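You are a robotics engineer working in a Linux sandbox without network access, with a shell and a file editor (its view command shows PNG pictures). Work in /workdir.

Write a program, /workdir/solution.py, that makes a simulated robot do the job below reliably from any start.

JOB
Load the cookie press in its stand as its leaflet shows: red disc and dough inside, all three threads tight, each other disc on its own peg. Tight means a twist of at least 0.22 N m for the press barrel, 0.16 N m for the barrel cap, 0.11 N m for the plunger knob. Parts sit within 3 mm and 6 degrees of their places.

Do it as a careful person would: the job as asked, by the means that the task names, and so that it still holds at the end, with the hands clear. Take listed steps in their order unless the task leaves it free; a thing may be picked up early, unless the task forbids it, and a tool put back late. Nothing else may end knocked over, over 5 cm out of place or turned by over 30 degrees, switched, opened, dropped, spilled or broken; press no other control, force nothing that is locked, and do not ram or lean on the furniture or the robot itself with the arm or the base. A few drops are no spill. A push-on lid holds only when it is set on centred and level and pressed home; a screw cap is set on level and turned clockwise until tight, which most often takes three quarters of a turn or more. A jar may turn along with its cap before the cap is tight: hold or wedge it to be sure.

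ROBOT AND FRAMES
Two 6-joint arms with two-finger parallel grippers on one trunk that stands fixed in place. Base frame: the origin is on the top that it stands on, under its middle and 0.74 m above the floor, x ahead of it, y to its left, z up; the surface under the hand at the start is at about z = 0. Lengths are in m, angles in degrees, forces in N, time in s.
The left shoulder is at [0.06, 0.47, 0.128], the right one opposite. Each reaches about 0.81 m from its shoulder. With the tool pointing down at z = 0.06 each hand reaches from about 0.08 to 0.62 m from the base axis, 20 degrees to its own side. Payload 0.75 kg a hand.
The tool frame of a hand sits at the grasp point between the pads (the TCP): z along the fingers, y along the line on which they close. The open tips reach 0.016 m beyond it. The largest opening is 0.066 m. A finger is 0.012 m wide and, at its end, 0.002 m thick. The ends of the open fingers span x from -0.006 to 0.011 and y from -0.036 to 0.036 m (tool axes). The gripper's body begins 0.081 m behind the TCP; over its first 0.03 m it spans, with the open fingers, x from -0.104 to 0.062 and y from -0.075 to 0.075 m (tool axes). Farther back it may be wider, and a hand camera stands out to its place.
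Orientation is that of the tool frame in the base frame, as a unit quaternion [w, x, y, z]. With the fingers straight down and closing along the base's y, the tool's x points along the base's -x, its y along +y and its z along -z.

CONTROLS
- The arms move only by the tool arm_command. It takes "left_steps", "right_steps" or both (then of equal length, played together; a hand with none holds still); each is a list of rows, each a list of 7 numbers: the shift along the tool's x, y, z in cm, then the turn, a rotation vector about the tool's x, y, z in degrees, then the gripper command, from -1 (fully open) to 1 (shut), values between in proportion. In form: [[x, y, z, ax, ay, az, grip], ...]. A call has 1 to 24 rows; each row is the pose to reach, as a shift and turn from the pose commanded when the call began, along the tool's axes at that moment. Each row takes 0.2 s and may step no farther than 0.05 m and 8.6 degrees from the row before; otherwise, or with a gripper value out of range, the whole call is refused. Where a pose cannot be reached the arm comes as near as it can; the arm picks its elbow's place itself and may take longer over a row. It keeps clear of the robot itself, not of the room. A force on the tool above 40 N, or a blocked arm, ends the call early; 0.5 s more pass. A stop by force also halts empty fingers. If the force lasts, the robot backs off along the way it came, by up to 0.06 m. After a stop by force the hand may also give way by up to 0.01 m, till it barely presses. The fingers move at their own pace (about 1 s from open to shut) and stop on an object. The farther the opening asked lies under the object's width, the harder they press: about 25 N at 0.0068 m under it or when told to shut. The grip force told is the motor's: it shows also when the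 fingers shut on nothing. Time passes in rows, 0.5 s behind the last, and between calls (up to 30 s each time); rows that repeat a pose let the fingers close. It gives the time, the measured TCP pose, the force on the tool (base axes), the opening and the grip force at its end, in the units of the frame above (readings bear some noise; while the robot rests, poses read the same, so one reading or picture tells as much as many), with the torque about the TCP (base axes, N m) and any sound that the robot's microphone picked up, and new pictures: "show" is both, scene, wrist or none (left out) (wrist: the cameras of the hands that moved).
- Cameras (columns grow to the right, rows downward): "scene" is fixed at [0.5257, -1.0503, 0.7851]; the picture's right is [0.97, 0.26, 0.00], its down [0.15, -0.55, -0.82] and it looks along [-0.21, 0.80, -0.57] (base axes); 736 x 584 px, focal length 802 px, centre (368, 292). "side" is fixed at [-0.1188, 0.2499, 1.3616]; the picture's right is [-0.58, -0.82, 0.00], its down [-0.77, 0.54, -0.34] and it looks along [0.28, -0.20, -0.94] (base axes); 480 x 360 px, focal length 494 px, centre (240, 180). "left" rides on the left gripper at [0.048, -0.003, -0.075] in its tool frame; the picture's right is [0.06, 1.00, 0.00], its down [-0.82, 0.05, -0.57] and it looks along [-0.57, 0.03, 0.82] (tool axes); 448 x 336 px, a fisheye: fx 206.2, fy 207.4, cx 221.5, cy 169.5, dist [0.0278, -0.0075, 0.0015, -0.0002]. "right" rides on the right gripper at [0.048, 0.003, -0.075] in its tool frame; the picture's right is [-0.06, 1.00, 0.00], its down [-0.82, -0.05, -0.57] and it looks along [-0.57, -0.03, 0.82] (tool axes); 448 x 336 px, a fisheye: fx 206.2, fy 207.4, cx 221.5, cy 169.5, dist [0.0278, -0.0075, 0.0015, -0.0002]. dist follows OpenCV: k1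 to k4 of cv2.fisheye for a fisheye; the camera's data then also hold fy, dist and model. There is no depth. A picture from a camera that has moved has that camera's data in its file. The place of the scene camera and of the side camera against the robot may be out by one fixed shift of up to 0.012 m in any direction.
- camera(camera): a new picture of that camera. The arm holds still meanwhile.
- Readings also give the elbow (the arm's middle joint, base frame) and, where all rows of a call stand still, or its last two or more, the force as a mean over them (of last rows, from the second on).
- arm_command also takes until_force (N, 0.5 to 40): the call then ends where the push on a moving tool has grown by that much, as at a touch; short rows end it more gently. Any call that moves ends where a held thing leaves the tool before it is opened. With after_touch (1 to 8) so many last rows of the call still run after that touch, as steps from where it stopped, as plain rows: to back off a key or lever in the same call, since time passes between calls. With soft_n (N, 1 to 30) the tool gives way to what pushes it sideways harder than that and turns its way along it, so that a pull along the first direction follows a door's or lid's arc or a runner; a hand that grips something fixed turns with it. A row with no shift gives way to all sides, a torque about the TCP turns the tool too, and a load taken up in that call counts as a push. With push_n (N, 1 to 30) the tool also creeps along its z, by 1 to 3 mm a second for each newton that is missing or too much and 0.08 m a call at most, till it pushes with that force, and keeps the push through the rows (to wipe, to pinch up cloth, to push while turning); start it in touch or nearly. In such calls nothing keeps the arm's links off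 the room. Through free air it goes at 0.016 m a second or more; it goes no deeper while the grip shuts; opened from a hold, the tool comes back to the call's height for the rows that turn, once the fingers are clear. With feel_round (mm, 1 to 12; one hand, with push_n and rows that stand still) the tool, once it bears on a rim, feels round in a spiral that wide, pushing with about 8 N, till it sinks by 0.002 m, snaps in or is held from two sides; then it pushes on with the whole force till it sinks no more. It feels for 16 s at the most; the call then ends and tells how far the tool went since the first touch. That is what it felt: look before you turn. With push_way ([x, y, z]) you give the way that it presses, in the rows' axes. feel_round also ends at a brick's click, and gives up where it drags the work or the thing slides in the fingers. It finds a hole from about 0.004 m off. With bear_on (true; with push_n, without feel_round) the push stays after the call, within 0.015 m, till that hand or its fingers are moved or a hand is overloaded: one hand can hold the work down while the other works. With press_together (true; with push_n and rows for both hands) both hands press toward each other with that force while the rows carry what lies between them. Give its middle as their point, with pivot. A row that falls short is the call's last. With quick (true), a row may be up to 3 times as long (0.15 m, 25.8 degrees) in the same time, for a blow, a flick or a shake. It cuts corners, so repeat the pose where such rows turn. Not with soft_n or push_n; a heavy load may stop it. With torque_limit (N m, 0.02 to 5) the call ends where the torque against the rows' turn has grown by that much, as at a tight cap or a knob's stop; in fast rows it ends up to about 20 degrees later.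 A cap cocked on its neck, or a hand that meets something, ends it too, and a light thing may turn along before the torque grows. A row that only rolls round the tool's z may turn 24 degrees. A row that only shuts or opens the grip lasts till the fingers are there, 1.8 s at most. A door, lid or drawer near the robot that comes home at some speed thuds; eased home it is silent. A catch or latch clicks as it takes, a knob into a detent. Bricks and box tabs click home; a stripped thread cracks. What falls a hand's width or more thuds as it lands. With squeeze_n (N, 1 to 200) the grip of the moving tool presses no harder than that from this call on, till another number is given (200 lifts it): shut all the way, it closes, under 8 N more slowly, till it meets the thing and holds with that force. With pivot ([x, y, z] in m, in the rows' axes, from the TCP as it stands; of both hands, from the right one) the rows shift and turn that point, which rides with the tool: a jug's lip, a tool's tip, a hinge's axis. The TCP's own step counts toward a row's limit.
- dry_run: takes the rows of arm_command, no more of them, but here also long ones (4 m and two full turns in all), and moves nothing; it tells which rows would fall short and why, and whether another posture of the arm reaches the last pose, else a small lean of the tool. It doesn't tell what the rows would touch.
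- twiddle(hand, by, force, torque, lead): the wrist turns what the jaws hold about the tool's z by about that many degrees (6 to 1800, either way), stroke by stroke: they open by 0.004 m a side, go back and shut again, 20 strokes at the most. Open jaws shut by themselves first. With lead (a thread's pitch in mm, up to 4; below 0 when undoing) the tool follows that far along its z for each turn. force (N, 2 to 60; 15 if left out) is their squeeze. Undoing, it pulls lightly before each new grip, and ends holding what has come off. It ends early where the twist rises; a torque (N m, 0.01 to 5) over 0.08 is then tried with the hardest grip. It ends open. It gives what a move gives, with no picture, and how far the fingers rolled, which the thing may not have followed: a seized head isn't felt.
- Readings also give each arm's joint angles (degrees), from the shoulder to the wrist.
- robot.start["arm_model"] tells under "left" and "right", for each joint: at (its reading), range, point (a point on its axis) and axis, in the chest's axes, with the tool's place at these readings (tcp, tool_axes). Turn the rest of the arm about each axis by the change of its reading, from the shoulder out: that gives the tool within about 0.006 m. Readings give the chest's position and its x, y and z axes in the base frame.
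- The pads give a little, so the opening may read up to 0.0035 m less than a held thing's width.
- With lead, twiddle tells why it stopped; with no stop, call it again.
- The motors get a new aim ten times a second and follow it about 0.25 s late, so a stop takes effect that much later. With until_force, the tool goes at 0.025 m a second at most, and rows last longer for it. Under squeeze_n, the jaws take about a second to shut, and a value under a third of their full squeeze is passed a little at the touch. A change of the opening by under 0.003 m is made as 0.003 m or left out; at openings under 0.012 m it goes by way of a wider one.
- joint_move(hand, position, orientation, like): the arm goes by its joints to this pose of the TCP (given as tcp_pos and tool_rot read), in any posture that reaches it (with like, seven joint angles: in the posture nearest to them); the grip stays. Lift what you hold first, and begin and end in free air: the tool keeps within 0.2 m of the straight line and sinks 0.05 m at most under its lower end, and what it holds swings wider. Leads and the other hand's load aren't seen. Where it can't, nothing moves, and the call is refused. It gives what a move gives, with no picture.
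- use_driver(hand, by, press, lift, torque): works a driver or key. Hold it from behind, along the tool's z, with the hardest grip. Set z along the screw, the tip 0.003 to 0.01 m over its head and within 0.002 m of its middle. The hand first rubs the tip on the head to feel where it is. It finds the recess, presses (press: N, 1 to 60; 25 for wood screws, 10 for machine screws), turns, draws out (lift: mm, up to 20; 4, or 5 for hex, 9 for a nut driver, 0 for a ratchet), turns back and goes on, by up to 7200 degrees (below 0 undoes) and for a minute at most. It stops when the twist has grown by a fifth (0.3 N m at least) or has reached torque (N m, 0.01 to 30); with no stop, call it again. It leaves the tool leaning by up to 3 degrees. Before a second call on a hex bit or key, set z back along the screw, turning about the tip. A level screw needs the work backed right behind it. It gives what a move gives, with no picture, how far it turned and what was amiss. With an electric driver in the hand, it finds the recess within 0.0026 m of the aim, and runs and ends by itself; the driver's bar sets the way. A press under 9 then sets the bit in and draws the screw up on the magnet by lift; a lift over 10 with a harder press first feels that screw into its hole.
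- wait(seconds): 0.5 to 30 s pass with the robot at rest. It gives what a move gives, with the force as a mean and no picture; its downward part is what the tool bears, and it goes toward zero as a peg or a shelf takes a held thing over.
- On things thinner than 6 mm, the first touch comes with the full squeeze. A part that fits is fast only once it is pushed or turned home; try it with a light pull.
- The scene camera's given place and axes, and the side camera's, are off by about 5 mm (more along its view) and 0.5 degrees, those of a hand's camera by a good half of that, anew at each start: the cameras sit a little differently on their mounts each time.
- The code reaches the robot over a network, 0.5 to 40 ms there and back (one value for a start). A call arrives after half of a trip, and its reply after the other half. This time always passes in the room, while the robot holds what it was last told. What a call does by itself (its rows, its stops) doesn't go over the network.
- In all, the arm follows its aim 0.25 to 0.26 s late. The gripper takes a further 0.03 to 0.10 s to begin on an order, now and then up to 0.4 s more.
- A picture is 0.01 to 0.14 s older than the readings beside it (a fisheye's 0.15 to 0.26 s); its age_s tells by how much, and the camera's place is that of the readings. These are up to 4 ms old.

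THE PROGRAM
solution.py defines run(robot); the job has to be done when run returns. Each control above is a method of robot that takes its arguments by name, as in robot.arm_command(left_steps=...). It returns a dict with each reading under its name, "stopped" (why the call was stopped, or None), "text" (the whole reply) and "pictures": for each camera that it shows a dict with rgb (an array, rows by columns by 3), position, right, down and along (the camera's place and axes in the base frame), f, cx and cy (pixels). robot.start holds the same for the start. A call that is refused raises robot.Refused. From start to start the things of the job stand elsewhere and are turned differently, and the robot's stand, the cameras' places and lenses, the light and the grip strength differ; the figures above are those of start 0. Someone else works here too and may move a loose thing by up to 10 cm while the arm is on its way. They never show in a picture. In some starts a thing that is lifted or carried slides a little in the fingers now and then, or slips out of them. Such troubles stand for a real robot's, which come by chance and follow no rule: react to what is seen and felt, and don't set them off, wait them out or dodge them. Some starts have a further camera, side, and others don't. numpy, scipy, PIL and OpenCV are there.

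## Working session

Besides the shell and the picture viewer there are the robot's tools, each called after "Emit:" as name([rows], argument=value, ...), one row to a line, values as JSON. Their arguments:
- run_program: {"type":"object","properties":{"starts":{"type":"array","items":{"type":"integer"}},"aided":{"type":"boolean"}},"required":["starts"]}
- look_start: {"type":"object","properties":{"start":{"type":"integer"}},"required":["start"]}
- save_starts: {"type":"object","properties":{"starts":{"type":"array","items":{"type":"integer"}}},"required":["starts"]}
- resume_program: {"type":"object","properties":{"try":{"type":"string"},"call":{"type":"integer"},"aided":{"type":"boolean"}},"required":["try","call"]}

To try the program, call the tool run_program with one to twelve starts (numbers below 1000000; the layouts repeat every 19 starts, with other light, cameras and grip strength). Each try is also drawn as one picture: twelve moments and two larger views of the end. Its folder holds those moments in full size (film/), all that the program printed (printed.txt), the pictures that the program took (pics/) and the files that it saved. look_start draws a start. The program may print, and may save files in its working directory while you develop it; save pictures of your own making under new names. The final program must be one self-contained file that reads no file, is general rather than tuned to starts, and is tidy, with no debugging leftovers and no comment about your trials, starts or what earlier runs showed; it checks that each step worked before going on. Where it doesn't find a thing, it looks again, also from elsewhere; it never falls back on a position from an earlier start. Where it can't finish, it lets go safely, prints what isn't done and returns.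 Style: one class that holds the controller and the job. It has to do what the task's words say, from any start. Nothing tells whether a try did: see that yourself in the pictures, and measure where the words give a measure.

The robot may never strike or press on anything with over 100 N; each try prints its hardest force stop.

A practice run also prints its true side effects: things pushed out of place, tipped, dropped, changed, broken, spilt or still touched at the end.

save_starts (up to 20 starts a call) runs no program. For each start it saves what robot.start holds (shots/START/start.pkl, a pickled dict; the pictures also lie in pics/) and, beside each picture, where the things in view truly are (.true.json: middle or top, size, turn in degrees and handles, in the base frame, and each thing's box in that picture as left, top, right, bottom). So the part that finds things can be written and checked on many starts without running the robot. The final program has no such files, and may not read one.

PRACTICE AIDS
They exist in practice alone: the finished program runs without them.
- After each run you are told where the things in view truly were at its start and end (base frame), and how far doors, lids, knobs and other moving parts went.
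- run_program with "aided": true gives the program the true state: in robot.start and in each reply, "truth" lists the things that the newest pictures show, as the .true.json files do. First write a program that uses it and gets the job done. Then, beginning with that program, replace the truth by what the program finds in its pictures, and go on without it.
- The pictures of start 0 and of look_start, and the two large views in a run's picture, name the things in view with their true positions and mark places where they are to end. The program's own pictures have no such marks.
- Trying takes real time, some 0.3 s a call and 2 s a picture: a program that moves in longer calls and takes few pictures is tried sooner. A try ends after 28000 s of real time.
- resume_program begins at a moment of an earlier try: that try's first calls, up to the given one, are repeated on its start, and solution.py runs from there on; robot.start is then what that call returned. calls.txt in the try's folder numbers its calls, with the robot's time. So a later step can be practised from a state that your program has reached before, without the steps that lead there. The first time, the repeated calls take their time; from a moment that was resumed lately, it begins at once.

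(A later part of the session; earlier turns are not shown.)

```bash
cd /workdir && cat src/d_see.py src/d_see2.py src/e_hands.py
```

```text
    # ------------------------------------------------------------ seeing

    def look(self, arm):
        """A picture from a hand's camera, taken at rest."""
        self.note(self.robot.wait(seconds=0.5))
        picture = self.robot.camera(camera=arm.name)["pictures"][arm.name]
        axes = Rotation.from_matrix(np.c_[picture["right"], picture["down"], picture["along"]]).as_matrix()
        view = SimpleNamespace(
            arm=arm, read=arm.read, rgb=picture["rgb"], margin=3 if arm.calibrated else 9,
            seat=inverse(self.forward(arm, arm.read)) @ pose(picture["position"], axes),
            focal=np.array([picture["f"], picture["fy"]]), centre=np.array([picture["cx"], picture["cy"]]),
            lens=np.r_[picture["dist"][::-1], 1.0])
        view.pose = self.camera_pose(view, arm.offsets, arm.mount)
        view.tool = self.tool(arm)
        view.free = open_pixels(view, view.tool, arm.gap)
        view.rgb = balanced(view.rgb, view.free)
        arm.view = view
        return view

    def camera_pose(self, view, offsets, mount):
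        return self.forward(view.arm, view.read + offsets) @ view.seat @ nudge(mount)

    def viewpoint(self, arm, target, axes, distance, sight=(-0.27, 0, 0.96)):
        """A clear posture with these tool axes that has a point along `sight` from the camera, or None."""
        q = self.solve(arm, pose(target - axes @ (CAMERA + distance * np.array(sight)), axes))
        return q if q is not None and abs(q[4]) > 15 * DEG and self.clearance(arm, [q])[0] > 0.025 else None

    def overlook(self, arm, target, distances, pitches=(0, 15, 30, 45, -20), yaw=None):
        """A picture of a point, taken past the fingers and past what they hold."""
        yaw = self.bearing(arm, target) if yaw is None else yaw
        sights = [(-0.1, 0.56, 0.82), (-0.1, -0.56, 0.82)] if arm.held else [(-0.27, 0, 0.96)]
        for aside, pitch, distance, sight in product((0, 30, -30, 60, -60), pitches, distances, sights):
            q = self.viewpoint(arm, target, pointing(yaw + aside * DEG, pitch * DEG), distance, sight)
            if q is not None:
                self.travel(arm, q)
                arm.view = self.without(self.look(arm), [arm.held] if arm.held else [])
                return arm.view
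        raise Trouble(f"the {arm.name} camera has no view of {target.round(2)}")

    def without(self, view, names):
        for name in names:
            view = hide(view, apply(self.places[name], hull_points(name)))
        return view

    def bearing(self, arm, point):
        return heading(point[:2] - arm.shoulder[:2])

    def sight_stand(self, view, guess=None):
        """The stand's pose as one picture shows it, or None."""
        if guess is None:
            guess = stand_guess(view)
            guesses, reaches = [guess, guess @ on_table(0, 0, np.pi)], (14, 10, 6, 4, 2.5, 2.5)
        else:
            guesses, reaches = [guess], (10, 6, 4, 2.5, 2.5)
        fits = [fit([view], stand_shape, each, [0.02] * 3 + [0.08] * 3, reaches) for each in guesses]
        best = max(fits, key=lambda each: each.support)
        return best if best.support > 85 and best.share > 0.72 else None

    def adjust(self, sightings):
        """Fit joint offsets, camera mounts and the stand's place to its sightings; returns how far each is off."""
        stand = self.stand
        spread = np.r_[np.tile(np.r_[np.array([1, 1, 1.5, 3, 3, 3]) * DEG, 0.002, 0.002, 0.003, [0.4 * DEG] * 3], 2), 1, 1, 1]

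        def errors(x):
            frame = on_table(*x[24:26]) @ stand @ on_table(0, 0, x[26])
            rows = []
            for view, seen, weight in sightings:
                own = x[:12] if view.arm is self.arms[0] else x[12:24]
                measured = self.camera_pose(view, own[:6], own[6:]) @ seen
                error = weight @ np.r_[frame[:3, 3] - measured[:3, 3], as_nudge(frame @ inverse(measured))[3:]]
                rows.append(error / (1 + error @ error / 30) ** 0.25)
            return np.r_[np.concatenate(rows), x / spread]

        start = np.r_[np.concatenate([np.r_[arm.offsets, arm.mount] for arm in self.arms]), 0, 0, 0]
        result = least_squares(errors, start, x_scale=np.minimum(spread, 0.01), max_nfev=12)
        for arm, own in zip(self.arms, result.x[:24].reshape(2, 12)):
            arm.offsets, arm.mount = own[:6], own[6:]
        self.stand = on_table(*result.x[24:26]) @ stand @ on_table(0, 0, result.x[26])
        return np.array([length((self.camera_pose(view, view.arm.offsets, view.arm.mount) @ seen - self.stand)[:2, 3])
                         for view, seen, _ in sightings])

    def record(self, view, sighting):
        """What `adjust` needs of a sighting: the stand in the camera's frame and the weight of that."""
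        floor = np.diag([0.00015] * 3 + [0.05 * DEG] * 3) ** 2
        spread = np.linalg.inv(sighting.information + np.eye(6)) + floor
        return view, inverse(view.pose) @ sighting.pose, np.linalg.cholesky(np.linalg.inv(spread)).T

    def find_stand(self, arm):
        """Look over the table from one place after another till the stand shows whole."""
        targets = [np.array([x, y * arm.side, 0]) for x, y in ((0.27, 0), (0.25, 0.12), (0.35, 0), (0.17, 0), (0.3, -0.1), (0.3, 0.25))]
        if self.stand is not None:
            targets.insert(0, self.stand[:3, 3])
        for target in targets:
            for _ in range(2):
                postures = [self.viewpoint(arm, target, pointing(self.bearing(arm, target), pitch * DEG), distance)
                            for pitch in (0, 10, 20, 30) for distance in (0.3, 0.26, 0.34)]
                postures = [q for q in postures if q is not None]
                if not postures:
                    break
                self.travel(arm, postures[0])
                view = self.look(arm)
                sighting = self.sight_stand(view)
                if sighting:
                    return view, sighting
                target = stand_guess(view)[:3, 3]
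        raise Trouble("the stand is not to be seen")

    def show_stand(self, arm, sightings):
        """Show a hand's camera the stand from many sides; False if the stand has moved meanwhile."""
        for spin, pitch, lean in ((0, 10, 25), (60, 30, 10), (115, 5, 0), (60, 0, -15), (0, 40, 0), (0, -8, 0),
                                  (-60, 0, 15), (-115, 5, 0), (-60, 30, -10), (0, 10, -25)):
            target = apply(self.stand, STAND_TOP * UP)
            postures = [self.viewpoint(arm, target, turn_z(self.bearing(arm, target)) @ turn((lean * DEG, 0, 0))
                                       @ pointing(0, (pitch + more) * DEG) @ turn_z(spin * DEG), distance)
                        for more in (0, 8, 16, 24) for distance in (0.23, 0.26, 0.3)]
            postures = [q for q in postures if q is not None]
            if postures:
                self.travel(arm, postures[0])
                view = self.look(arm)
                sighting = self.sight_stand(view, self.stand) or self.sight_stand(view)
                if sighting:
                    sightings.append(self.record(view, sighting))
                    if self.adjust(sightings).max() > 0.012:
                        return False
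        return sum(view.arm is arm for view, _, _ in sightings) > 5

    def calibrate(self):
        """Learn how the readings are off. The first arm also looks last, to be sure that the stand kept still."""
        for _ in range(5):
            sightings = []
            for turn_number, arm in enumerate(self.arms + self.arms[:1]):
                self.park(self.other(arm))
                view, sighting = self.find_stand(arm)
                if not sightings:
                    self.stand = on_table(*sighting.pose[:2, 3], heading(sighting.pose[:, 0]))
                sightings.append(self.record(view, sighting))
                misfits = self.adjust(sightings)
                if turn_number == 2 and misfits[-1] < 0.002 and np.sort(misfits)[-3] < 0.002:
                    return
                if turn_number == 2 or not self.show_stand(arm, sightings):
                    break
                arm.calibrated = True
        raise Trouble("the arms could not be calibrated")

    # ------------------------------------------------------------ finding and measuring things

    def survey(self, shift=0.0):
        """Look over the whole table and find the leaflet and every loose part."""
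        views = []
        for arm in self.arms:
            self.park(self.other(arm))
            for x, y in ((0.56, 0), (0.5, 0.1), (0.5, 0.3), (0.3, 0.3), (0.3, 0.1), (0.1, 0.1), (0.1, 0.28)):
                with suppress(Trouble):
                    target = np.array([x + shift, (y + shift) * arm.side, 0])
                    views.append(self.overlook(arm, target, (0.32, 0.36), (0, 10, 20, 30, 40, 50, -20, -30)))
        if self.leaflet is None:
            guesses = likely_poses(views, leaflet_shape, pose(), np.arange(-14, 15, 2) * DEG, LEAFLET_AREA, 0.004)
            fits = [fit(views, leaflet_shape, guess, (0.01, 0.02, 1e-4, 1e-4, 1e-4, 0.05)) for _, guess in guesses]
            self.leaflet = max(fits, key=lambda each: each.support).pose
        loose = [name for name in PARTS if name not in self.placed and all(arm.held != name for arm in self.arms)]
        missing = [name for name in loose if not self.spot(views, name)]
        discs = [frame[:2, 3] for name, frame in self.places.items() if name != "dough" and self.on_tray(frame)]
        if len(discs) > 1:
            self.rails = np.linalg.svd(discs - np.mean(discs, axis=0))[2][0]
        return missing

    def spot(self, views, name, bounds=TABLE):
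        """Search pictures for a loose part and note its place; False if it isn't there."""
        across, up = np.meshgrid(np.linspace(-1, 1, 9), np.linspace(0, 1, 7))
        sheet = np.stack([up * LEAFLET_DEPTH, across * LEAFLET_HALF_WIDTH, up * LEAFLET_HEIGHT], axis=-1).reshape(-1, 3)
        views = [self.without(hide(view, apply(self.leaflet, sheet)), self.placed) for view in views]
        shape, best, place = part_shape(name), 0.65, None
        for rank, (rest, yaws) in enumerate(resting_poses(name)):
            for score, guess in likely_poses(views, shape, rest, yaws, bounds, count=8):
                centre = middle(name, guess)
                rim = circle(0.028, min(centre[2], 0.015), None, centre=centre[:2], count=12).points
                showing = [view for view in views if sample(view.free, project(view, rim)[None]).mean() > 0.8]
                fits = [fit([view], shape, guess, AFAR, (4, 2.5, 2.5), pose(centre))
                        for view in sorted(showing, key=lambda view: length(view.pose[:3, 3] - centre))[:3]]
                if fits:
                    scatter = length(np.std([each.pose[:3, 3] for each in fits], axis=0))
                    merit = np.mean([each.share for each in fits]) + 0.3 * score - 15 * scatter - 0.05 * rank
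                    if merit > best:
                        best, place = merit, max(fits, key=lambda each: each.support).pose
        if place is None:
            return False
        if name == "barrel" and place[:3, 2] @ self.places.get(name, place)[:3, 2] < 0:
            place = place @ END_FOR_END
        self.places[name] = place
        self.lost.discard(name)
        return True

    def search(self, arm, name):
        """Find a part that isn't where it was: first near there, then all over the table."""
        with suppress(Trouble, KeyError):
            centre = middle(name, self.places[name]) * (1, 1, 0)
            views = [self.look(arm), self.overlook(arm, centre, (0.3, 0.26, 0.34))]
            if self.spot(views, name, centre[:2] + [[-0.16], [0.16]]):
                return
        if all(name in self.survey(shift) for shift in (0.0, 0.05, -0.05)):
            raise Trouble(f"the {name} part is not to be seen")

    def fit_part(self, view, name, doubt):
        fits = [fit([view], part_shape(name), self.places[name], doubt, reaches) for reaches in ((5, 2.5, 2.5), (14, 8, 4, 2.5, 2.5))]
        return max(fits, key=lambda each: each.support)

    def sight(self, view, name, doubt):
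        """A part's pose as a picture shows it, or None if it isn't near its place."""
        seen = self.fit_part(view, name, doubt)
        return seen.pose if shows(name, seen) else None

    def sight_held(self, arm):
        """Measure how the held part sits between the pads, where it may have slid or turned."""
        view = self.look(arm)
        shape = held_dough_shape(arm.grasp[1, :3], arm.gap) if arm.held == "dough" else part_shape(arm.held)
        pads, grasp = view.tool @ pose(PAD), pose(-PAD) @ arm.grasp
        fits = [fit([view], shape, pads @ grasp, GRIPPED, (6, 3, 2.5), pads)]
        if fits[0].share < 0.85:
            slides = 0.005 * np.array([(0, 0, 0), (1, 0, 0), (-1, 0, 0), (0, 0, 1), (0, 0, -1), (0, 0, 2)])
            fits += [fit([view], shape, pads @ pose(slide, turn_y(angle * DEG)) @ grasp, GRIPPED, (8, 4, 2.5), pads)
                     for slide, angle in product(slides, (0, -12, 12, -24, 24))]
        changes = [as_nudge(inverse(pads) @ each.pose @ inverse(grasp)) for each in fits]
        best = fits[np.argmax([each.share - 8 * length(x[:3]) - 0.25 * length(x[3:]) for each, x in zip(fits, changes)])]
        if shows(arm.held, best):
            arm.grasp, self.places[arm.held] = inverse(view.tool) @ best.pose, best.pose

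    def sight_rod(self, arm):
        """Measure the plunger's rod across the line of sight of the last picture, and return its place."""
        view, frame = self.without(arm.view, [arm.held]), self.places["plunger"]
        pivot = on_table(*frame[:2, 3], heading(frame[:3, 3] - view.pose[:3, 3]))
        seen = fit([view], rod_shape, frame, (1e-4, 0.003, 1e-4, 1e-4, 1e-4, 1e-4), (9, 5, 2.5, 2.5), pivot)
        if seen.support > 3:
            self.places["plunger"] = seen.pose
        return self.places["plunger"][:3, 3].copy()

    def fit_stand(self, view):
        level = on_table(*self.stand[:2, 3], heading(self.stand[:, 0]))
        return fit([self.without(view, self.placed)], stand_shape, level, (0.01, 0.01, 0.001, 0.003, 0.003, 0.05))

    def stand_has_moved(self, arm):
        """Whether the last picture, taken past a held part, shows that the stand isn't at its place."""
        seen = self.fit_stand(self.without(arm.view, [arm.held]))
        return seen.visible > 20 and (seen.share < 0.4 or length((seen.pose - self.stand)[:2, 3]) > 0.008)

    def track_stand(self, view):
        """Update the place of the stand and of all that is on it; False if it isn't near its place."""
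        seen = self.fit_stand(view)
        if seen.share < 0.65 or seen.support < 15:
            return False
        self.move_stand(seen.pose)
        return True

    def move_stand(self, frame):
        stand = on_table(*frame[:2, 3], heading(frame[:, 0]), frame[2, 3])
        for name in self.placed:
            self.places[name] = stand @ inverse(self.stand) @ self.places[name]
        self.stand = stand

    def search_stand(self, arm):
        """Look from farther off for a stand that has been moved, with all that is on it."""
        before = self.stand
        for shift in 0.08 * np.array([(0, 0, 0), (1, 0, 0), (-1, 0, 0), (0, 1, 0), (0, -1, 0)]):
            with suppress(Trouble):
                view = self.overlook(arm, before[:3, 3] + shift, (0.33, 0.3, 0.27), (0, 10, 20, 30, 40))
                guess, best, found = stand_guess(view), 0.65, before
                for each in (guess, guess @ on_table(0, 0, np.pi)):
                    self.move_stand(each)
                    seen = self.fit_stand(view)
                    merit = seen.share + 0.05 * each[:3, 0] @ before[:3, 0]
                    if seen.support > 35 and merit > best:
                        best, found = merit, seen.pose
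                self.move_stand(found)
                if found is not before:
                    return
        raise Trouble("the stand is not to be seen")

    def view_stand(self, arm, point, pitches, yaw=None):
        """A close picture of a point of the stand's frame, wherever the stand may have got to."""
        for distance in (0.17, 0.2, 0.23):
            view = self.overlook(arm, apply(self.stand, point), distance + np.array([0, 0.03, 0.07, 0.11]), pitches, yaw)
            if self.track_stand(view):
                return view
            self.search_stand(arm)
        raise Trouble("the stand does not keep its place")

    def sight_placed(self, view, name):
        """Measure a part that is in the stand, and return the middle of its top."""
        seen = self.sight(view, name, SEATED)
        if seen is None:
            raise Trouble(f"the {name} part is not in its place")
        self.places[name][:2, 3] = apply(seen, PARTS[name].height * UP)[:2]
        return self.places[name][:2, 3].copy()

    def is_seated(self, arm, name):
        """Look whether a part sits in its place, in doubt from a second side. If it lies near it instead, that is noted."""
        part = PARTS[name]
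        seat = THREADS[name].seat if name in self.tight else part.seat
        point = np.array([*PEGS.get(name, (WELL_X, 0)), seat + part.height / 2])
        for aside in (0, 50 * DEG * arm.side):
            view = self.view_stand(arm, point, (30, 15, 45, 0), self.bearing(arm, apply(self.stand, point)) + aside)
            self.places[name] = self.home(name, seat)
            if self.shows_seated(view, name):
                return True
        return False

    def shows_seated(self, view, name):
        """The red disc may still hang aslant: the barrel's rim presses it down, or else cannot reach its own seat."""
        frame = self.places[name]
        if name == "red":
            return tint(view, "red", shifted(frame, PARTS[name].height * UP), 0.019) > 0.5
        if name == "dough":
            return tint(view, "red", frame, 0.019) < 0.16 and tint(view, "wood", shifted(frame, PARTS[name].height * UP), 0.01) > 0.15
        upright, cocked = (self.fit_part(view, name, doubt) for doubt in (UPRIGHT, COCKED))
        seen = upright if upright.support > 0.85 * cocked.support else cocked
        if not shows(name, seen):
            return False
        error = (seen.pose - frame)[:3, 3]
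        if length(error[:2]) < 0.0035 and abs(error[2]) < 0.0045 and tilt(seen.pose) < 5 * DEG:
            return True
        self.places[name] = seen.pose
        return False

    # ------------------------------------------------------------ choosing grasps

    def stance(self, arm, frame, grasp, rise, ignore, gap=OPENING):
        """The best tool pose for holding a part at `frame`, with a free way up by `rise`, and its cost.

        On the drainer, fingers that close along its rails would land on them.
        """
        rails = self.rails * (abs(frame[2, 3] - DRAINER_TOP) < 0.003)
        best = SimpleNamespace(cost=np.inf)
        for spin in np.arange(0, 360, 15) * DEG:
            tool = frame @ on_table(0, 0, spin) @ inverse(grasp)
            path = [self.solve(arm, shifted(tool, z * UP)) for z in (0, rise / 2, rise)]
            if abs(tool[2, 1]) > 0.2 or any(q is None for q in path):
                continue
            q = np.array(path)
            cost = (0.8 * np.abs(q[:, 3]).max() + 0.25 * np.abs(q[:, 5]).max() + 6 * max(abs(rails @ tool[:2, 1]) - 0.55, 0)
                    + 6 * max(25 * DEG - np.abs(q[:, 4]).min(), 0) + 2 * max(30 * DEG - q[:, 2].min(), 0))
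            if cost < best.cost and np.ptp(q, axis=0).max() < 50 * DEG:
                room = self.clearance(arm, path, ignore, gap, landing=True).min()
                cost += 150 * max(0.015 - room, 0) if room > 0.001 else np.inf
                if cost < best.cost:
                    best = SimpleNamespace(cost=cost, tool=tool, spin=spin, q=path[0], room=room)
        return best
```

```bash
cd /workdir && cat src/e_hands2.py src/g_job.py src/z_run.py
```

```text
    def home(self, name, z):
        """A part's upright pose over its place, with its foot at the height `z`."""
        receiver = PARTS[name].receiver
        if receiver == "stand":
            return self.stand @ on_table(*PEGS.get(name, (WELL_X, 0)), z=z)
        return on_table(*self.places[receiver][:2, 3], z=z + self.stand[2, 3])

    @staticmethod
    def clear_height(name):
        """The height at which a part's foot is well clear of all that it goes into or over."""
        return PARTS["knob" if name == "cap" else name].rim + 0.025

    def home_stance(self, arm, name, grasp, ignore=()):
        part = PARTS[name]
        rise = self.clear_height(name) - part.release
        beneath = [name] if name in PEGS else [name, *self.placed]
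        return self.stance(arm, self.home(name, part.release), grasp, rise, [*beneath, *ignore], part.opening)

    def choose_grasp(self, name, frame, homeward=True):
        """The arm and grasp that best take a part from `frame` and, if `homeward`, bring it to its place."""
        part = PARTS[name]
        leans = {"barrel": (75, 65, -75), "knob": (30, 20, 40)}.get(name, (0, 15, 30, 45, -20, 58))
        frames = [frame, frame @ END_FOR_END] if name == "barrel" and not self.barrel_end_known else [frame]
        ignore = [name, "arm", *self.placed] if self.on_stand(frame) else [name, "arm"]
        best = SimpleNamespace(cost=np.inf)
        for arm, (rank, lean), frame in product(self.arms, enumerate(leans), frames):
            grasp = grasp_frame(part.grip, lean * DEG)
            pick = self.stance(arm, frame, grasp, self.headroom(name, frame) + 0.035, ignore)
            cost = 0.4 * rank + pick.cost
            if cost < best.cost and homeward:
                cost += self.home_stance(arm, name, grasp, ["arm"]).cost
            if cost < best.cost:
                best = SimpleNamespace(cost=cost, arm=arm, grasp=grasp, frame=frame, tool=pick.tool)
        return best

    @staticmethod
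    def on_tray(frame):
        return bool(0.002 < frame[2, 3] < 0.016)

    def on_stand(self, frame):
        return (np.abs(apply(inverse(self.stand), frame[:3, 3])[:2]) < STAND_HALF).all()

    @staticmethod
    def headroom(name, frame):
        """How far over its grasp the fingertips are clear of a part."""
        part = PARTS[name]
        return (part.radius if tilt(frame) > 45 * DEG else part.height - part.grip) + 0.012

    # ------------------------------------------------------------ taking and putting

    def close_in(self, arm, name, tool, heights):
        """Come down toward a grasp, following the part by eye. Returns the tool's pose for the grasp, or None."""
        for height in heights:
            for _ in range(4):
                self.settle(arm, shifted(tool, height * UP), 0.0015)
                seen = self.sight(self.look(arm), name, NEAR)
                if seen is None:
                    return None
                corrected = seen @ inverse(self.places[name]) @ tool
                moved, tool, self.places[name] = length((corrected - tool)[:3, 3]), corrected, seen
                if moved < 0.004:
                    break
        return tool

    def take(self, name):
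        """Pick a part up, if possible in a grasp that can bring it to its place. Returns the arm."""
        for _ in range(5):
            plan = self.choose_grasp(name, self.places[name])
            if np.isinf(plan.cost):
                plan = self.choose_grasp(name, self.places[name], homeward=False)
            if np.isinf(plan.cost):
                raise Trouble(f"no hand can get at the {name} part")
            arm, self.places[name] = plan.arm, plan.frame
            if self.on_tray(plan.frame):
                self.trays.append(plan.frame[:3, 3])
            low = self.headroom(name, plan.frame)
            self.park(self.other(arm))
            self.set_fingers(arm, OPENING)
            self.travel(arm, self.solve(arm, shifted(plan.tool, (low + 0.035) * UP)))
            tool = self.close_in(arm, name, plan.tool, (low + 0.035, low))
            if tool is not None and self.grasp(arm, name, tool, low):
                return arm
            self.search(arm, name)
        raise Trouble(f"the {name} part could not be picked up")

    def grasp(self, arm, name, tool, low):
        """Go down round a part, shut the fingers and lift; False if they don't hold it."""
        part = PARTS[name]
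        self.settle(arm, shifted(tool, low * UP))
        if self.sink(arm, tool) < 0.004:
            self.set_fingers(arm, 0, DOUGH_SQUEEZE if name == "dough" else 200)
            if abs(arm.gap - part.width + 0.001) < 0.004:
                arm.held, arm.grasp = name, inverse(self.tool(arm)) @ self.places[name]
                arm.grasp[1, 3] -= apply(arm.grasp, part.grip * UP)[1]
            else:
                self.set_fingers(arm, OPENING)
        self.glide(arm, shifted(tool, (low + 0.035) * UP), 0.01, free=False)
        return arm.held is not None

    def release(self, arm):
        name, arm.held = arm.held, None
        self.set_fingers(arm, PARTS[name].opening)
        self.lift(arm, self.headroom(name, self.places[name]) + (0.045 if name == "cap" else 0.015))

    def free_spots(self, name):
        """Points of the table with room for a part, the nearest to the well first."""
        spots = table_grid(0.03, 0, np.array([[0.1, -0.3], [0.52, 0.4]])).reshape(-1, 3)
        rooms = [length(np.maximum(np.abs(apply(inverse(self.stand), spots)[:, :2]) - STAND_HALF, 0)),
                 -apply(inverse(self.leaflet), spots)[:, 0], length(spots) - 0.06]
        rooms += [length((spots - arm.shoulder)[:, :2]) - 0.12 for arm in self.arms]
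        trays = self.trays + [frame[:3, 3] for frame in self.places.values() if self.on_tray(frame)]
        rooms += [length((spots - tray)[:, :2]) - 0.06 for tray in trays]
        rooms += [length((spots - middle(other, frame))[:, :2]) - self.extent(other)
                  for other, frame in self.places.items() if other != name]
        spots = spots[np.min(rooms, axis=0) > self.extent(name) + 0.025]
        return spots[np.argsort(length(spots - self.home("ring", 0)[:3, 3]))]

    @staticmethod
    def extent(name):
        part = PARTS[name]
        return np.hypot(part.radius, part.height / 2) if name == "barrel" else part.radius

    def set_down(self, arm):
        """Put the held part on a free spot of the table from which a hand can bring it to its place."""
        name, arm.held = arm.held, None
        rest, yaws = (resting_poses(name)[0][0], np.arange(0, 360, 45) * DEG) if name == "barrel" else (pose(), (0,))
        rise, best, tool = self.headroom(name, rest) + 0.035, np.inf, None
        for rank, spot in enumerate(self.free_spots(name)[::2]):
            for yaw in yaws:
                frame = on_table(*spot[:2], yaw) @ rest
                stance = self.stance(arm, frame, arm.grasp, rise, [name, "arm"])
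                if stance.cost < best and (cost := stance.cost + min(self.choose_grasp(name, frame).cost, 50)) < best:
                    best, tool = cost, stance.tool
            if best < 2 + 0.3 * rank:
                break
        arm.held = name
        if tool is None:
            raise Trouble(f"there is no room to put the {name} part down")
        self.travel(arm, self.solve(arm, shifted(tool, rise * UP)))
        self.settle(arm, shifted(tool, 0.01 * UP), 0.003)
        self.sink(arm, shifted(tool, -0.001 * UP), 0.003)
        self.release(arm)
        self.places[name] = tool @ arm.grasp

    def lift(self, arm, rise):
        q = self.joints(arm)
        path = self.straight(arm, q, shifted(self.tool(arm), rise * UP), 0.01)
        self.follow(arm, path or [self.raised(arm, q, z) for z in np.linspace(0, rise, 6)[1:]], free=False)

    def carrying(self, arm, frame, yaw):
        """The tool's pose that has the held part upright at `frame`, with the hand's heading `yaw`."""
        tool = pose(frame[:3, 3]) @ inverse(arm.grasp)
        return about(frame[:3, 3], (yaw + np.pi / 2 - heading(tool[:3, 1])) * UP) @ tool

    def ease(self, arm, tool, depth):
        """Enter a close fit edge first: dip one edge past the rim, slide till it bears, and come upright.

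        `tool` has the held part upright with its foot at the rim.
        """
        part, foot = PARTS[arm.held], apply(tool, arm.grasp[:3, 3])
        outward = -1 if arm.held == "cap" else 1
        lean, dip = (12 * DEG, 0.0035) if arm.held in ("ring", "red") else (8 * DEG, 0.006)
        keys = np.array([(lean, -0.003, 0.004), (lean, -0.003, -0.7 * dip), (lean, 0.0015, -dip),
                         (0, 0.0015, -min(dip, depth)), (0, 0.0005, -depth)])
        keys = np.vstack([keys[:1]] + [np.linspace(a, b, 5)[1:] for a, b in zip(keys, keys[1:])])
        options = []
        for way in np.cross(tool[:3, 1], UP) * [[1], [-1]]:
            poses = [shifted(about(foot + part.radius * way, angle * np.cross(UP, way)) @ tool, outward * slide * way + z * UP)
                     for angle, slide, z in keys]
            path = [self.solve(arm, each, self.joints(arm), bend=0.5 * LEAST_BEND) for each in poses]
            if all(q is not None for q in path):
                room = self.clearance(arm, path[8:9], [arm.held, *self.placed], landing=True)[0]
                options.append((min(room, 0.02) + 0.01 * path[0][2], poses[0], path))
        if not options:
            return self.glide(arm, shifted(tool, -depth * UP), 0.002, free=False)
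        _, first, path = max(options, key=lambda option: option[0])
        self.settle(arm, first, 0.001, point=arm.grasp[:3, 3])
        return self.follow(arm, path[1:], free=False)

    def enter(self, arm, yaw, offset, rim, floor, eased):
        """Lower the held part from over `rim` toward `floor`. Returns the height at which its foot then shows."""
        name = arm.held
        self.settle(arm, self.carrying(arm, self.home(name, rim + 0.012), yaw), 0.004)
        self.sight_held(arm)
        if self.stand_has_moved(arm):
            return np.inf
        if name == "knob":
            self.sight_rod(arm)
        if name == "red":
            with suppress(Trouble):
                self.sight_placed(self.without(arm.view, [name]), "ring")
        tool = shifted(self.carrying(arm, self.home(name, rim), yaw), offset)
        if eased:
            self.ease(arm, tool, rim - floor)
        else:
            self.settle(arm, shifted(tool, 0.005 * UP), point=arm.grasp[:3, 3])
        self.sink(arm, shifted(tool, (floor - rim) * UP), 0.002)
        self.sight_held(arm)
        return self.places[name][2, 3] - self.stand[2, 3]

    def barrel_has_caught(self, arm):
        """Only one end of the barrel is caught by the ring's thread; the other hand's camera sees how deep it is."""
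        watcher = self.other(arm)
        view = self.view_stand(watcher, np.array([WELL_X, 0, 0.06]), (30, 15, 45, 0))
        self.park(watcher)
        past = hide(view, apply(shifted(self.places["barrel"], 0.012 * UP), hull_points("barrel")))
        if length(self.sight_placed(past, "ring") - self.places["barrel"][:2, 3]) > 0.008:
            raise Trouble("the barrel is not in the ring")
        seats = PARTS["barrel"].seat, THREADS["barrel"].seat
        fits = [fit([view], part_shape("barrel"), self.home("barrel", z), (4e-4, 4e-4, 0.004, 0.03, 0.03, 1e-4), (2.5, 2.5)) for z in seats]
        return max(fits, key=lambda each: each.support).pose[2, 3] - self.stand[2, 3] > np.mean(seats)

    def knob_has_caught(self, arm):
        """Raised and moved from side to side, a knob that has caught its thread takes the rod along."""
        tool, rod = self.tool(arm), []
        for aside in (0, 0.004, -0.004, 0):
            self.glide(arm, shifted(tool, 0.016 * UP + aside * tool[:3, 1]), 0.004, free=False)
            if aside:
                self.look(arm)
                rod.append(self.sight_rod(arm))
        caught = length(rod[0] - rod[1]) > 0.0012
        if caught:
            self.places["plunger"][:3, 3] = np.mean(rod, axis=0)
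            self.sink(arm, tool, 0.004)
        return caught

    def insert(self, arm):
        """Bring the held part to its place and let it go."""
        name, yaw = arm.held, None
        part = PARTS[name]
        floor = THREADS[name].seat - 0.003 if name == "barrel" else max(part.release - 0.001, part.rim - 0.012)
        step = 0.0012 if name == "knob" else 0.0015
        for ahead, aside in ((0, 0), (0, 0), (1, 0), (-1, 0), (0, 1), (0, -1), (2, 0), (-2, 0), (1, 1), (-1, -1), (1, -1), (-1, 1)):
            if yaw is None:
                self.sight_held(arm)
                yaw = self.aim_at_home(arm)
                above = self.carrying(arm, self.home(name, self.clear_height(name)), yaw)
                self.travel(arm, self.solve(arm, above, bend=0.5 * LEAST_BEND))
            offset = turn_z(yaw) @ (ahead, aside, 0) * step
            foot = self.enter(arm, yaw, offset, ROD_ENTRY, ROD_ENTRY - 0.016, False) if name == "cap" else 0
            if foot < ROD_ENTRY - 0.012:
                foot = self.enter(arm, yaw, offset, part.rim, floor, name in ("ring", "red", "barrel", "plunger", "cap"))
            if foot < max(part.release + 0.0035, (part.rim + floor) / 2) and (name != "knob" or self.knob_has_caught(arm)):
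                break
            self.lift(arm, self.clear_height(name) - self.places[name][2, 3])
            if np.isinf(foot) or name != "knob":
                yaw = None
        else:
            raise Trouble(f"the {name} part does not go into its place")
        if name == "barrel" and not self.barrel_has_caught(arm):
            self.lift(arm, 0.04)
            arm.grasp, self.barrel_end_known = arm.grasp @ END_FOR_END, True
            raise Trouble("the barrel's thread did not catch, so its other end goes down")
        self.sink(arm, shifted(self.tool(arm), min(self.home(name, part.release)[2, 3] - self.places[name][2, 3], 0) * UP))
        self.release(arm)

    def aim_at_home(self, arm):
        """Measure what is to receive the held part, and return the heading that the hand is to have there."""
        name = arm.held
        part = PARTS[name]
        stance = self.home_stance(arm, name, arm.grasp)
        if not np.isinf(stance.cost):
            point = np.array([*PEGS.get(name, (WELL_X, 0)), min(part.rim, 0.12)])
            view = self.view_stand(arm, point, (0, 15, 30, 45), heading(stance.tool[:3, 1]) - np.pi / 2)
            if name == "knob":
                self.places["plunger"][:2, 3] = self.sight_placed(view, "cap")
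                self.sight_rod(arm)
            elif part.receiver != "stand":
                self.sight_placed(view, part.receiver)
            stance = self.home_stance(arm, name, arm.grasp)
        if np.isinf(stance.cost):
            raise Trouble(f"the {arm.name} hand cannot bring the {name} part to its place")
        return heading(stance.tool[:3, 1]) - np.pi / 2

    # ------------------------------------------------------------ the job

    def put(self, name):
        """Take a part, bring it to its place and see that it sits there."""
        if name in self.lost or name not in self.places:
            arm = min(self.arms, key=lambda each: length(self.tool(each)[:3, 3] - self.places.get(name, self.stand)[:3, 3]))
            last = self.places.get(name)
            if last is not None and self.on_stand(last):
                if self.is_seated(arm, name):
                    return self.placed.append(name)
                self.places[name] = last
            self.search(arm, name)
        arm = self.take(name)
        self.insert(arm)
        if name == "red" and not self.is_seated(arm, "ring"):
            self.lose(name)
            self.placed.remove("ring")
            self.reject("ring")
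        if not self.is_seated(arm, name):
            self.reject(name)
        self.placed.append(name)

    def reject(self, name):
        """A part has to be put in again, and looked for first unless it was seen beside its seat."""
        if np.allclose(self.places[name], self.home(name, PARTS[name].seat)):
            self.lose(name)
        raise Trouble(f"the {name} part does not sit in its place")

    def recover(self):
        """Free both hands."""
        for arm in self.arms:
            if arm.held:
                self.set_down(arm)
            self.set_fingers(arm, OPENING)

    def attempt(self, step):
        """Do a step, and after trouble free the hands and begin it again."""
        for attempts_left in range(7, -1, -1):
            try:
                self.recover()
                return step()
            except (Trouble, self.robot.Refused) as trouble:
                if not attempts_left:
                    raise
                print(f"Trying again: {trouble}.")

    def steps_left(self):
        """What the leaflet still asks for, in its order."""
        return [(verb, name) for name in PARTS for verb, done in (("put", self.placed), ("screw", self.tight))
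                if name not in done and (verb == "put" or name in THREADS)]

    def advance(self):
        verb, name = self.steps_left()[0]
        (self.put if verb == "put" else self.screw)(name)

    def load_press(self):
        self.attempt(self.calibrate)
        self.attempt(self.survey)
        for _ in range(2 * len(PARTS)):
            if self.steps_left():
                self.attempt(self.advance)

    def work(self):
        """Do the job; whatever comes of it, end with empty hands that are out of the way."""
        try:
            self.load_press()
        except (Trouble, self.robot.Refused) as trouble:
            print(f"Giving up: {trouble}.")
        for step, *arguments in ((self.recover,), *((self.park, arm) for arm in self.arms)):
            with suppress(Trouble, self.robot.Refused):
                step(*arguments)
        undone = [f"{verb} the {name} part" for verb, name in self.steps_left()]
        print(f"Not done: {', '.join(undone)}." if undone else "The cookie press is loaded.")


def run(robot):
    CookiePressLoader(robot).work()
```

```bash
cd /workdir && cat t22.py x2.py e5.py build.py lib2.py; cat ed.py
```

```text
from lib2 import *
from t6 import truth
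import time
def make(i):
    T=truth(i); st=pickle.load(open(f'shots/{i}/start.pkl','rb'))
    c=CookiePressLoader(SimpleNamespace(start=st))
    t=T['press stand']; c.stand=on_table(*t['centre'][:2],t['yaw']*DEG)
    t=T.get('press leaflet',dict(centre=[.634,.02,0],yaw=-90)); c.leaflet=on_table(t['centre'][0],t['centre'][1],(t['yaw']+90)*DEG)@on_table(-0.0965,0)
    for n in PARTS:
        t=T.get(NAMES[n])
        if t is None: print('no',n); t=dict(centre=[.25,-.27,.016],yaw=0,tilt=0)
        R=turn_z(t['yaw']*DEG)@turn_y(t['tilt']*DEG) if t['tilt']>45 else turn_z(t['yaw']*DEG)
        c.places[n]=pose(np.array(t['centre'])-R[:,2]*PARTS[n].height/2,R)
    return c
if __name__=='__main__':
  for i in map(int,sys.argv[1:]) if sys.argv[1:] else range(19):
    c=make(i); out=[]; t0=time.time()
    for n in PARTS:
        ps=[c.choose_grasp(n,c.places[n])]
        if n=='barrel':
            c.barrel_end_known=True; ps=[c.choose_grasp(n,F) for F in (c.places[n],c.places[n]@END_FOR_END)]
        for p in ps: out.append(f'{n[:4]} '+('XXX' if np.isinf(p.cost) else f'{p.arm.name[0]}{np.arctan2(-p.grasp[0,2],-p.grasp[2,2])/DEG:.0f}:{p.cost:.1f}'))
        c.places[n]=c.home(n,PARTS[n].seat); c.placed.append(n)
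        if n in THREADS:
            try: p=c.choose_screwing(n); out.append(f'[{p.arm.name[0]}{180-tilt(c.forward(p.arm,p.q))/DEG:.0f} {p.stroke/DEG:.0f} h{180-tilt(p.hold.tool)/DEG:.0f} {p.cost:.1f}]')
            except Trouble as e: out.append('[XXX]')
            c.places[n]=c.home(n,THREADS[n].seat)
    print(i,' '.join(out),f'{time.time()-t0:.0f}s',flush=True)

_fit=fit; FITLOG=[]
def fit(views,shape,frame,doubt,*a,**k):
    r=_fit(views,shape,frame,doubt,*a,**k); FITLOG.append(r); return r
def lastfits(n=2): return ' '.join(f'{r.share:.2f}/{r.visible:.0f}' for r in FITLOG[-n:])
class Job(Dev):
    def rel(s,name):
        t,st=s.true(name),s.true('stand')
        if not t or not st: return None
        F=on_table(*st['centre'][:2],st['yaw']*DEG); p=apply(inverse(F),t['centre'])[:2]-PEGS.get(name,(WELL_X,0))
        return f"{name} {(p*1000).round(1)} z{t['foot_top_z'][0]*1000:.0f} t{t['tilt']} y{t['yaw']:.0f}"
    def report(s,*names):
        s.robot.camera(camera='scene'); print('  TRUTH',' | '.join(str(s.rel(n)) for n in names or s.placed))
    def err(s,name,F):
        t,st=s.true(name),s.true('stand')
        if not t or F is None: return None
        return ((middle(name,F)-t['centre'])*1000).round(1)
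    def sight(s,view,name,doubt):
        r=super().sight(view,name,doubt); s.views[-1]['tag']=name; s.views[-1]['seen']=r
        print(f'   [{s.robot.n}] sight',name,lastfits(),'err',s.err(name,r),'tilt',None if r is None else round(tilt(r)/DEG,1)); return r
    def sight_held(s,arm):
        g=arm.grasp; r=super().sight_held(arm); n=arm.held; s.views[-1]['tag']='held'; s.views[-1]['seen']=s.places[n]; t=s.true(n)
        print(f'   [{s.robot.n}] held',n,lastfits(),'change',((apply(arm.grasp,PARTS[n].grip*UP)-apply(g,PARTS[n].grip*UP))*1000).round(1),round(length(arm.grasp[:3,2]-g[:3,2])/DEG,1),'err',s.err(n,s.places[n]),'foot',round(s.places[n][2,3]*1000,1),'tilt',round(tilt(s.places[n])/DEG,1),t and t['tilt'],'F',s.reply[arm.name+'_wrist_force']); return r
    def track_stand(s,view):
        r=super().track_stand(view); st=s.true('stand')
        print(f'   [{s.robot.n}] stand',r,lastfits(1),'err',((s.stand[:3,3]-[*st['centre'][:2],0])*1000).round(1),round(wrapped(heading(s.stand[:,0])-st['yaw']*DEG)/DEG,1)); return r
    def choose_grasp(s,name,frame,homeward=True):
        p=super().choose_grasp(name,frame,homeward)
        if sys._getframe(1).f_code.co_name=='take': print(' plan',name,round(p.cost,2),*(() if np.isinf(p.cost) else (p.arm.name,'lean',round(np.arctan2(-p.grasp[0,2],-p.grasp[2,2])/DEG))))
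        return p
    def choose_screwing(s,name):
        p=super().choose_screwing(name); print(' plan screw',name,round(p.cost,2),p.arm.name,'lean',round(180-tilt(s.forward(p.arm,p.q))/DEG),'stroke',round(p.stroke/DEG),'holder',(p.hold.q/DEG).round(),'lean',round(180-tilt(p.hold.tool)/DEG)); return p
    def stroke(s,arm,holder,name,tool,angle,winding):
        t=s.turns[name]; r=super().stroke(arm,holder,name,tool,angle,winding); x=s.robot.log[-3][3]; print(f'   [{s.robot.n}] stroke',round((s.turns[name]-t)*360),r,'wind',winding,'Fz',x[arm.name+'_wrist_force'][2],'Mz',x[arm.name+'_wrist_torque'][2],'gf',x[arm.name+'_gripper_force'],x[holder.name+'_gripper_force'],end=''); s.report(name,THREADS[name].base); return r
    def wind_up(s,arm,name,path,p):
        k=len(s.robot.log); r=super().wind_up(arm,name,path,p); L=[x[3] for x in s.robot.log[k:]]
        print('   wind',name,r,'M',[round(100*x[arm.name+'_wrist_torque'][2]) for x in L],'H',[round(-100*x[s.other(arm).name+'_wrist_torque'][2]) for x in L[-5:]],'F',[round(x[arm.name+'_wrist_force'][2]) for x in L[::3]]); return r
    def survey(s,*a):
        r=super().survey(*a); print(' survey missing',r,' '.join(f'{n}:{length(s.err(n,F)):.0f}' for n,F in s.places.items() if s.true(n))); return r
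    def put(c,n):
        super().put(n); c.report(); c.checkpoint(n)
    def screw(c,n):
        super().screw(n); c.report(); c.checkpoint(n+'_tight')
    def sight_rod(s,arm):
        b=s.places['plunger'][:3,3].copy(); r=super().sight_rod(arm); print(f'   [{s.robot.n}] rod',lastfits(1),((r-b)*1e3).round(1),'err',s.err('plunger',s.places['plunger'])); return r
    def stand_has_moved(s,arm):
        r=super().stand_has_moved(arm); print(f'   [{s.robot.n}] moved?',r,lastfits(1),((FITLOG[-1].pose-s.stand)[:3,3]*1e3).round(1)); return r
    def barrel_has_caught(s,arm):
        r=super().barrel_has_caught(arm); print(f'   [{s.robot.n}] caught?',r,lastfits(2),[round((f.pose[2,3]-s.stand[2,3])*1e3,1) for f in FITLOG[-2:]],s.rel('barrel')); return r
    def shows_seated(s,v,name):
        F=s.places[name]; r=super().shows_seated(v,name); x=''; s.views[-1]['tag']=name; s.views[-1]['seen']=s.places[name]
        if name in('red','dough'): x=s.rel(name)
        else: x=' '.join(f"{f.share:.2f}/{f.visible:.0f}{((f.pose-F)[:3,3]*1e3).round(1)}t{tilt(f.pose)/DEG:.1f}" for f in (max(FITLOG[-4:-2],key=lambda e:e.support),max(FITLOG[-2:],key=lambda e:e.support)))
        print(f'   [{s.robot.n}] seated?',name,r,x); return r
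    def search_stand(s,arm):
        print(f'   [{s.robot.n}] search_stand'); super().search_stand(arm); print('   found',lastfits(2))
    def load_press(c):
        if not c.arms[1].calibrated: c.attempt(c.calibrate); c.checkpoint('cal')
        if not c.places: c.attempt(c.survey); c.checkpoint('survey')
        for _ in range(20):
            if c.steps_left(): c.attempt(c.advance)
def drive(c):
    t0=time.time(); out=sys.stdout; sys.stdout=open('log.txt','w',buffering=1)
    try: c.work(); c.report()
    except Exception: traceback.print_exc(file=sys.stdout,chain=False); c.checkpoint('fail')
    sys.stdout.close(); sys.stdout=out; c.dump(); L=open('log.txt').read().split('\n')
    print('\n'.join([l[:150] for l in L if l.startswith(('Trying','Giving','Not done','The cookie','REFUSED'))][:12]+[l[:400] for l in L[-2:-1]]))
    print('real',round(time.time()-t0),'calls',c.robot.n,'t',c.reply['t'])
def run(robot):
    drive(Job(robot))
import sys,glob
parts=sorted(glob.glob('src/[a-y]_*.py'))
s=''.join(open(p).read() for p in parts)
open('core.py','w').write(s)
if len(sys.argv)>1: s+='\n'+open('devbase.py').read()+''.join('\n'+open(f).read() for f in sys.argv[1:])
else: s+=open('src/z_run.py').read()
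open('solution.py','w').write(s)
import gzip,pickle,sys,glob,numpy as np,cv2
from core import *
np.set_printoptions(suppress=True, linewidth=200, precision=2)
def rundir(n): return glob.glob(f'runs/{int(n):03d}_*')[0]
def loadrun(n):
    d=pickle.load(gzip.open(rundir(n)+'/dev.pkl.gz'))
    V=[]
    for v in d['views']:
        v=SimpleNamespace(**v); v.rgb=v.rgb.astype(np.float32); v.free=v.free.astype(np.float32); V.append(v)
    d['views']=V; return d
def sheet(ims,cols,out='v/a.png'):
    h=max(i.shape[0] for i in ims);w=max(i.shape[1] for i in ims); W=np.zeros((h*((len(ims)+cols-1)//cols),w*cols,3),np.uint8)
    for k,im in enumerate(ims): W[k//cols*h:k//cols*h+im.shape[0],k%cols*w:k%cols*w+im.shape[1]]=np.clip(im,0,255)
    cv2.imwrite(out,W[:,:,::-1])
def crop(v,P,half=60,scale=4,draw=None,label=None,gain=1):
    """zoomed crop round point P, upright; draw: list of (points,colour)"""
    c=project(v,np.array(P,float)); M=np.array([[-scale,0,scale*(c[0]+half)],[0,-scale,scale*(c[1]+half)]],float)
    im=cv2.warpAffine(np.clip(v.rgb*gain,0,255).astype(np.uint8),M,(int(2*half*scale),)*2,flags=cv2.INTER_CUBIC)
    for pts,col in draw or []:
        if len(pts):
            for p in project(v,np.array(pts))@M[:,:2].T+M[:,2]: cv2.circle(im,(int(p[0]*16),int(p[1]*16)),14,col,-1,cv2.LINE_AA,4)
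    if label: cv2.putText(im,str(label),(3,14),0,.5,(255,255,0),1,cv2.LINE_AA)
    return im
def load(run,start):
    d=pickle.load(gzip.open(f'runs/{int(run):03d}_start{start}/dev.pkl.gz')); V=[]
    for v in d['views']:
        v=SimpleNamespace(**v); v.rgb=v.rgb.astype(np.float32); v.free=v.free.astype(np.float32); V.append(v)
    d['views']=V; return d
NAMES=dict(stand='press stand',ring='nose ring',barrel='press barrel',dough='chilled dough log',plunger='press plunger',cap='barrel cap',knob='plunger knob',leaflet='press leaflet',red='red disc',blue='blue disc',green='green disc',yellow='yellow disc',saucer='white saucer',drainer='ribbed drainer')
def edit(p,*pairs):
    p='/workdir/'+p; s=open(p).read()
    for a,b in pairs:
        if isinstance(a,tuple):
            i=s.index(a[0]); j=s.index(a[1],i) if a[1] else len(s); s=s[:i]+b+s[j:]
        else:
            assert a in s,(p,a); s=s.replace(a,b)
    open(p,'w').write(s)
```

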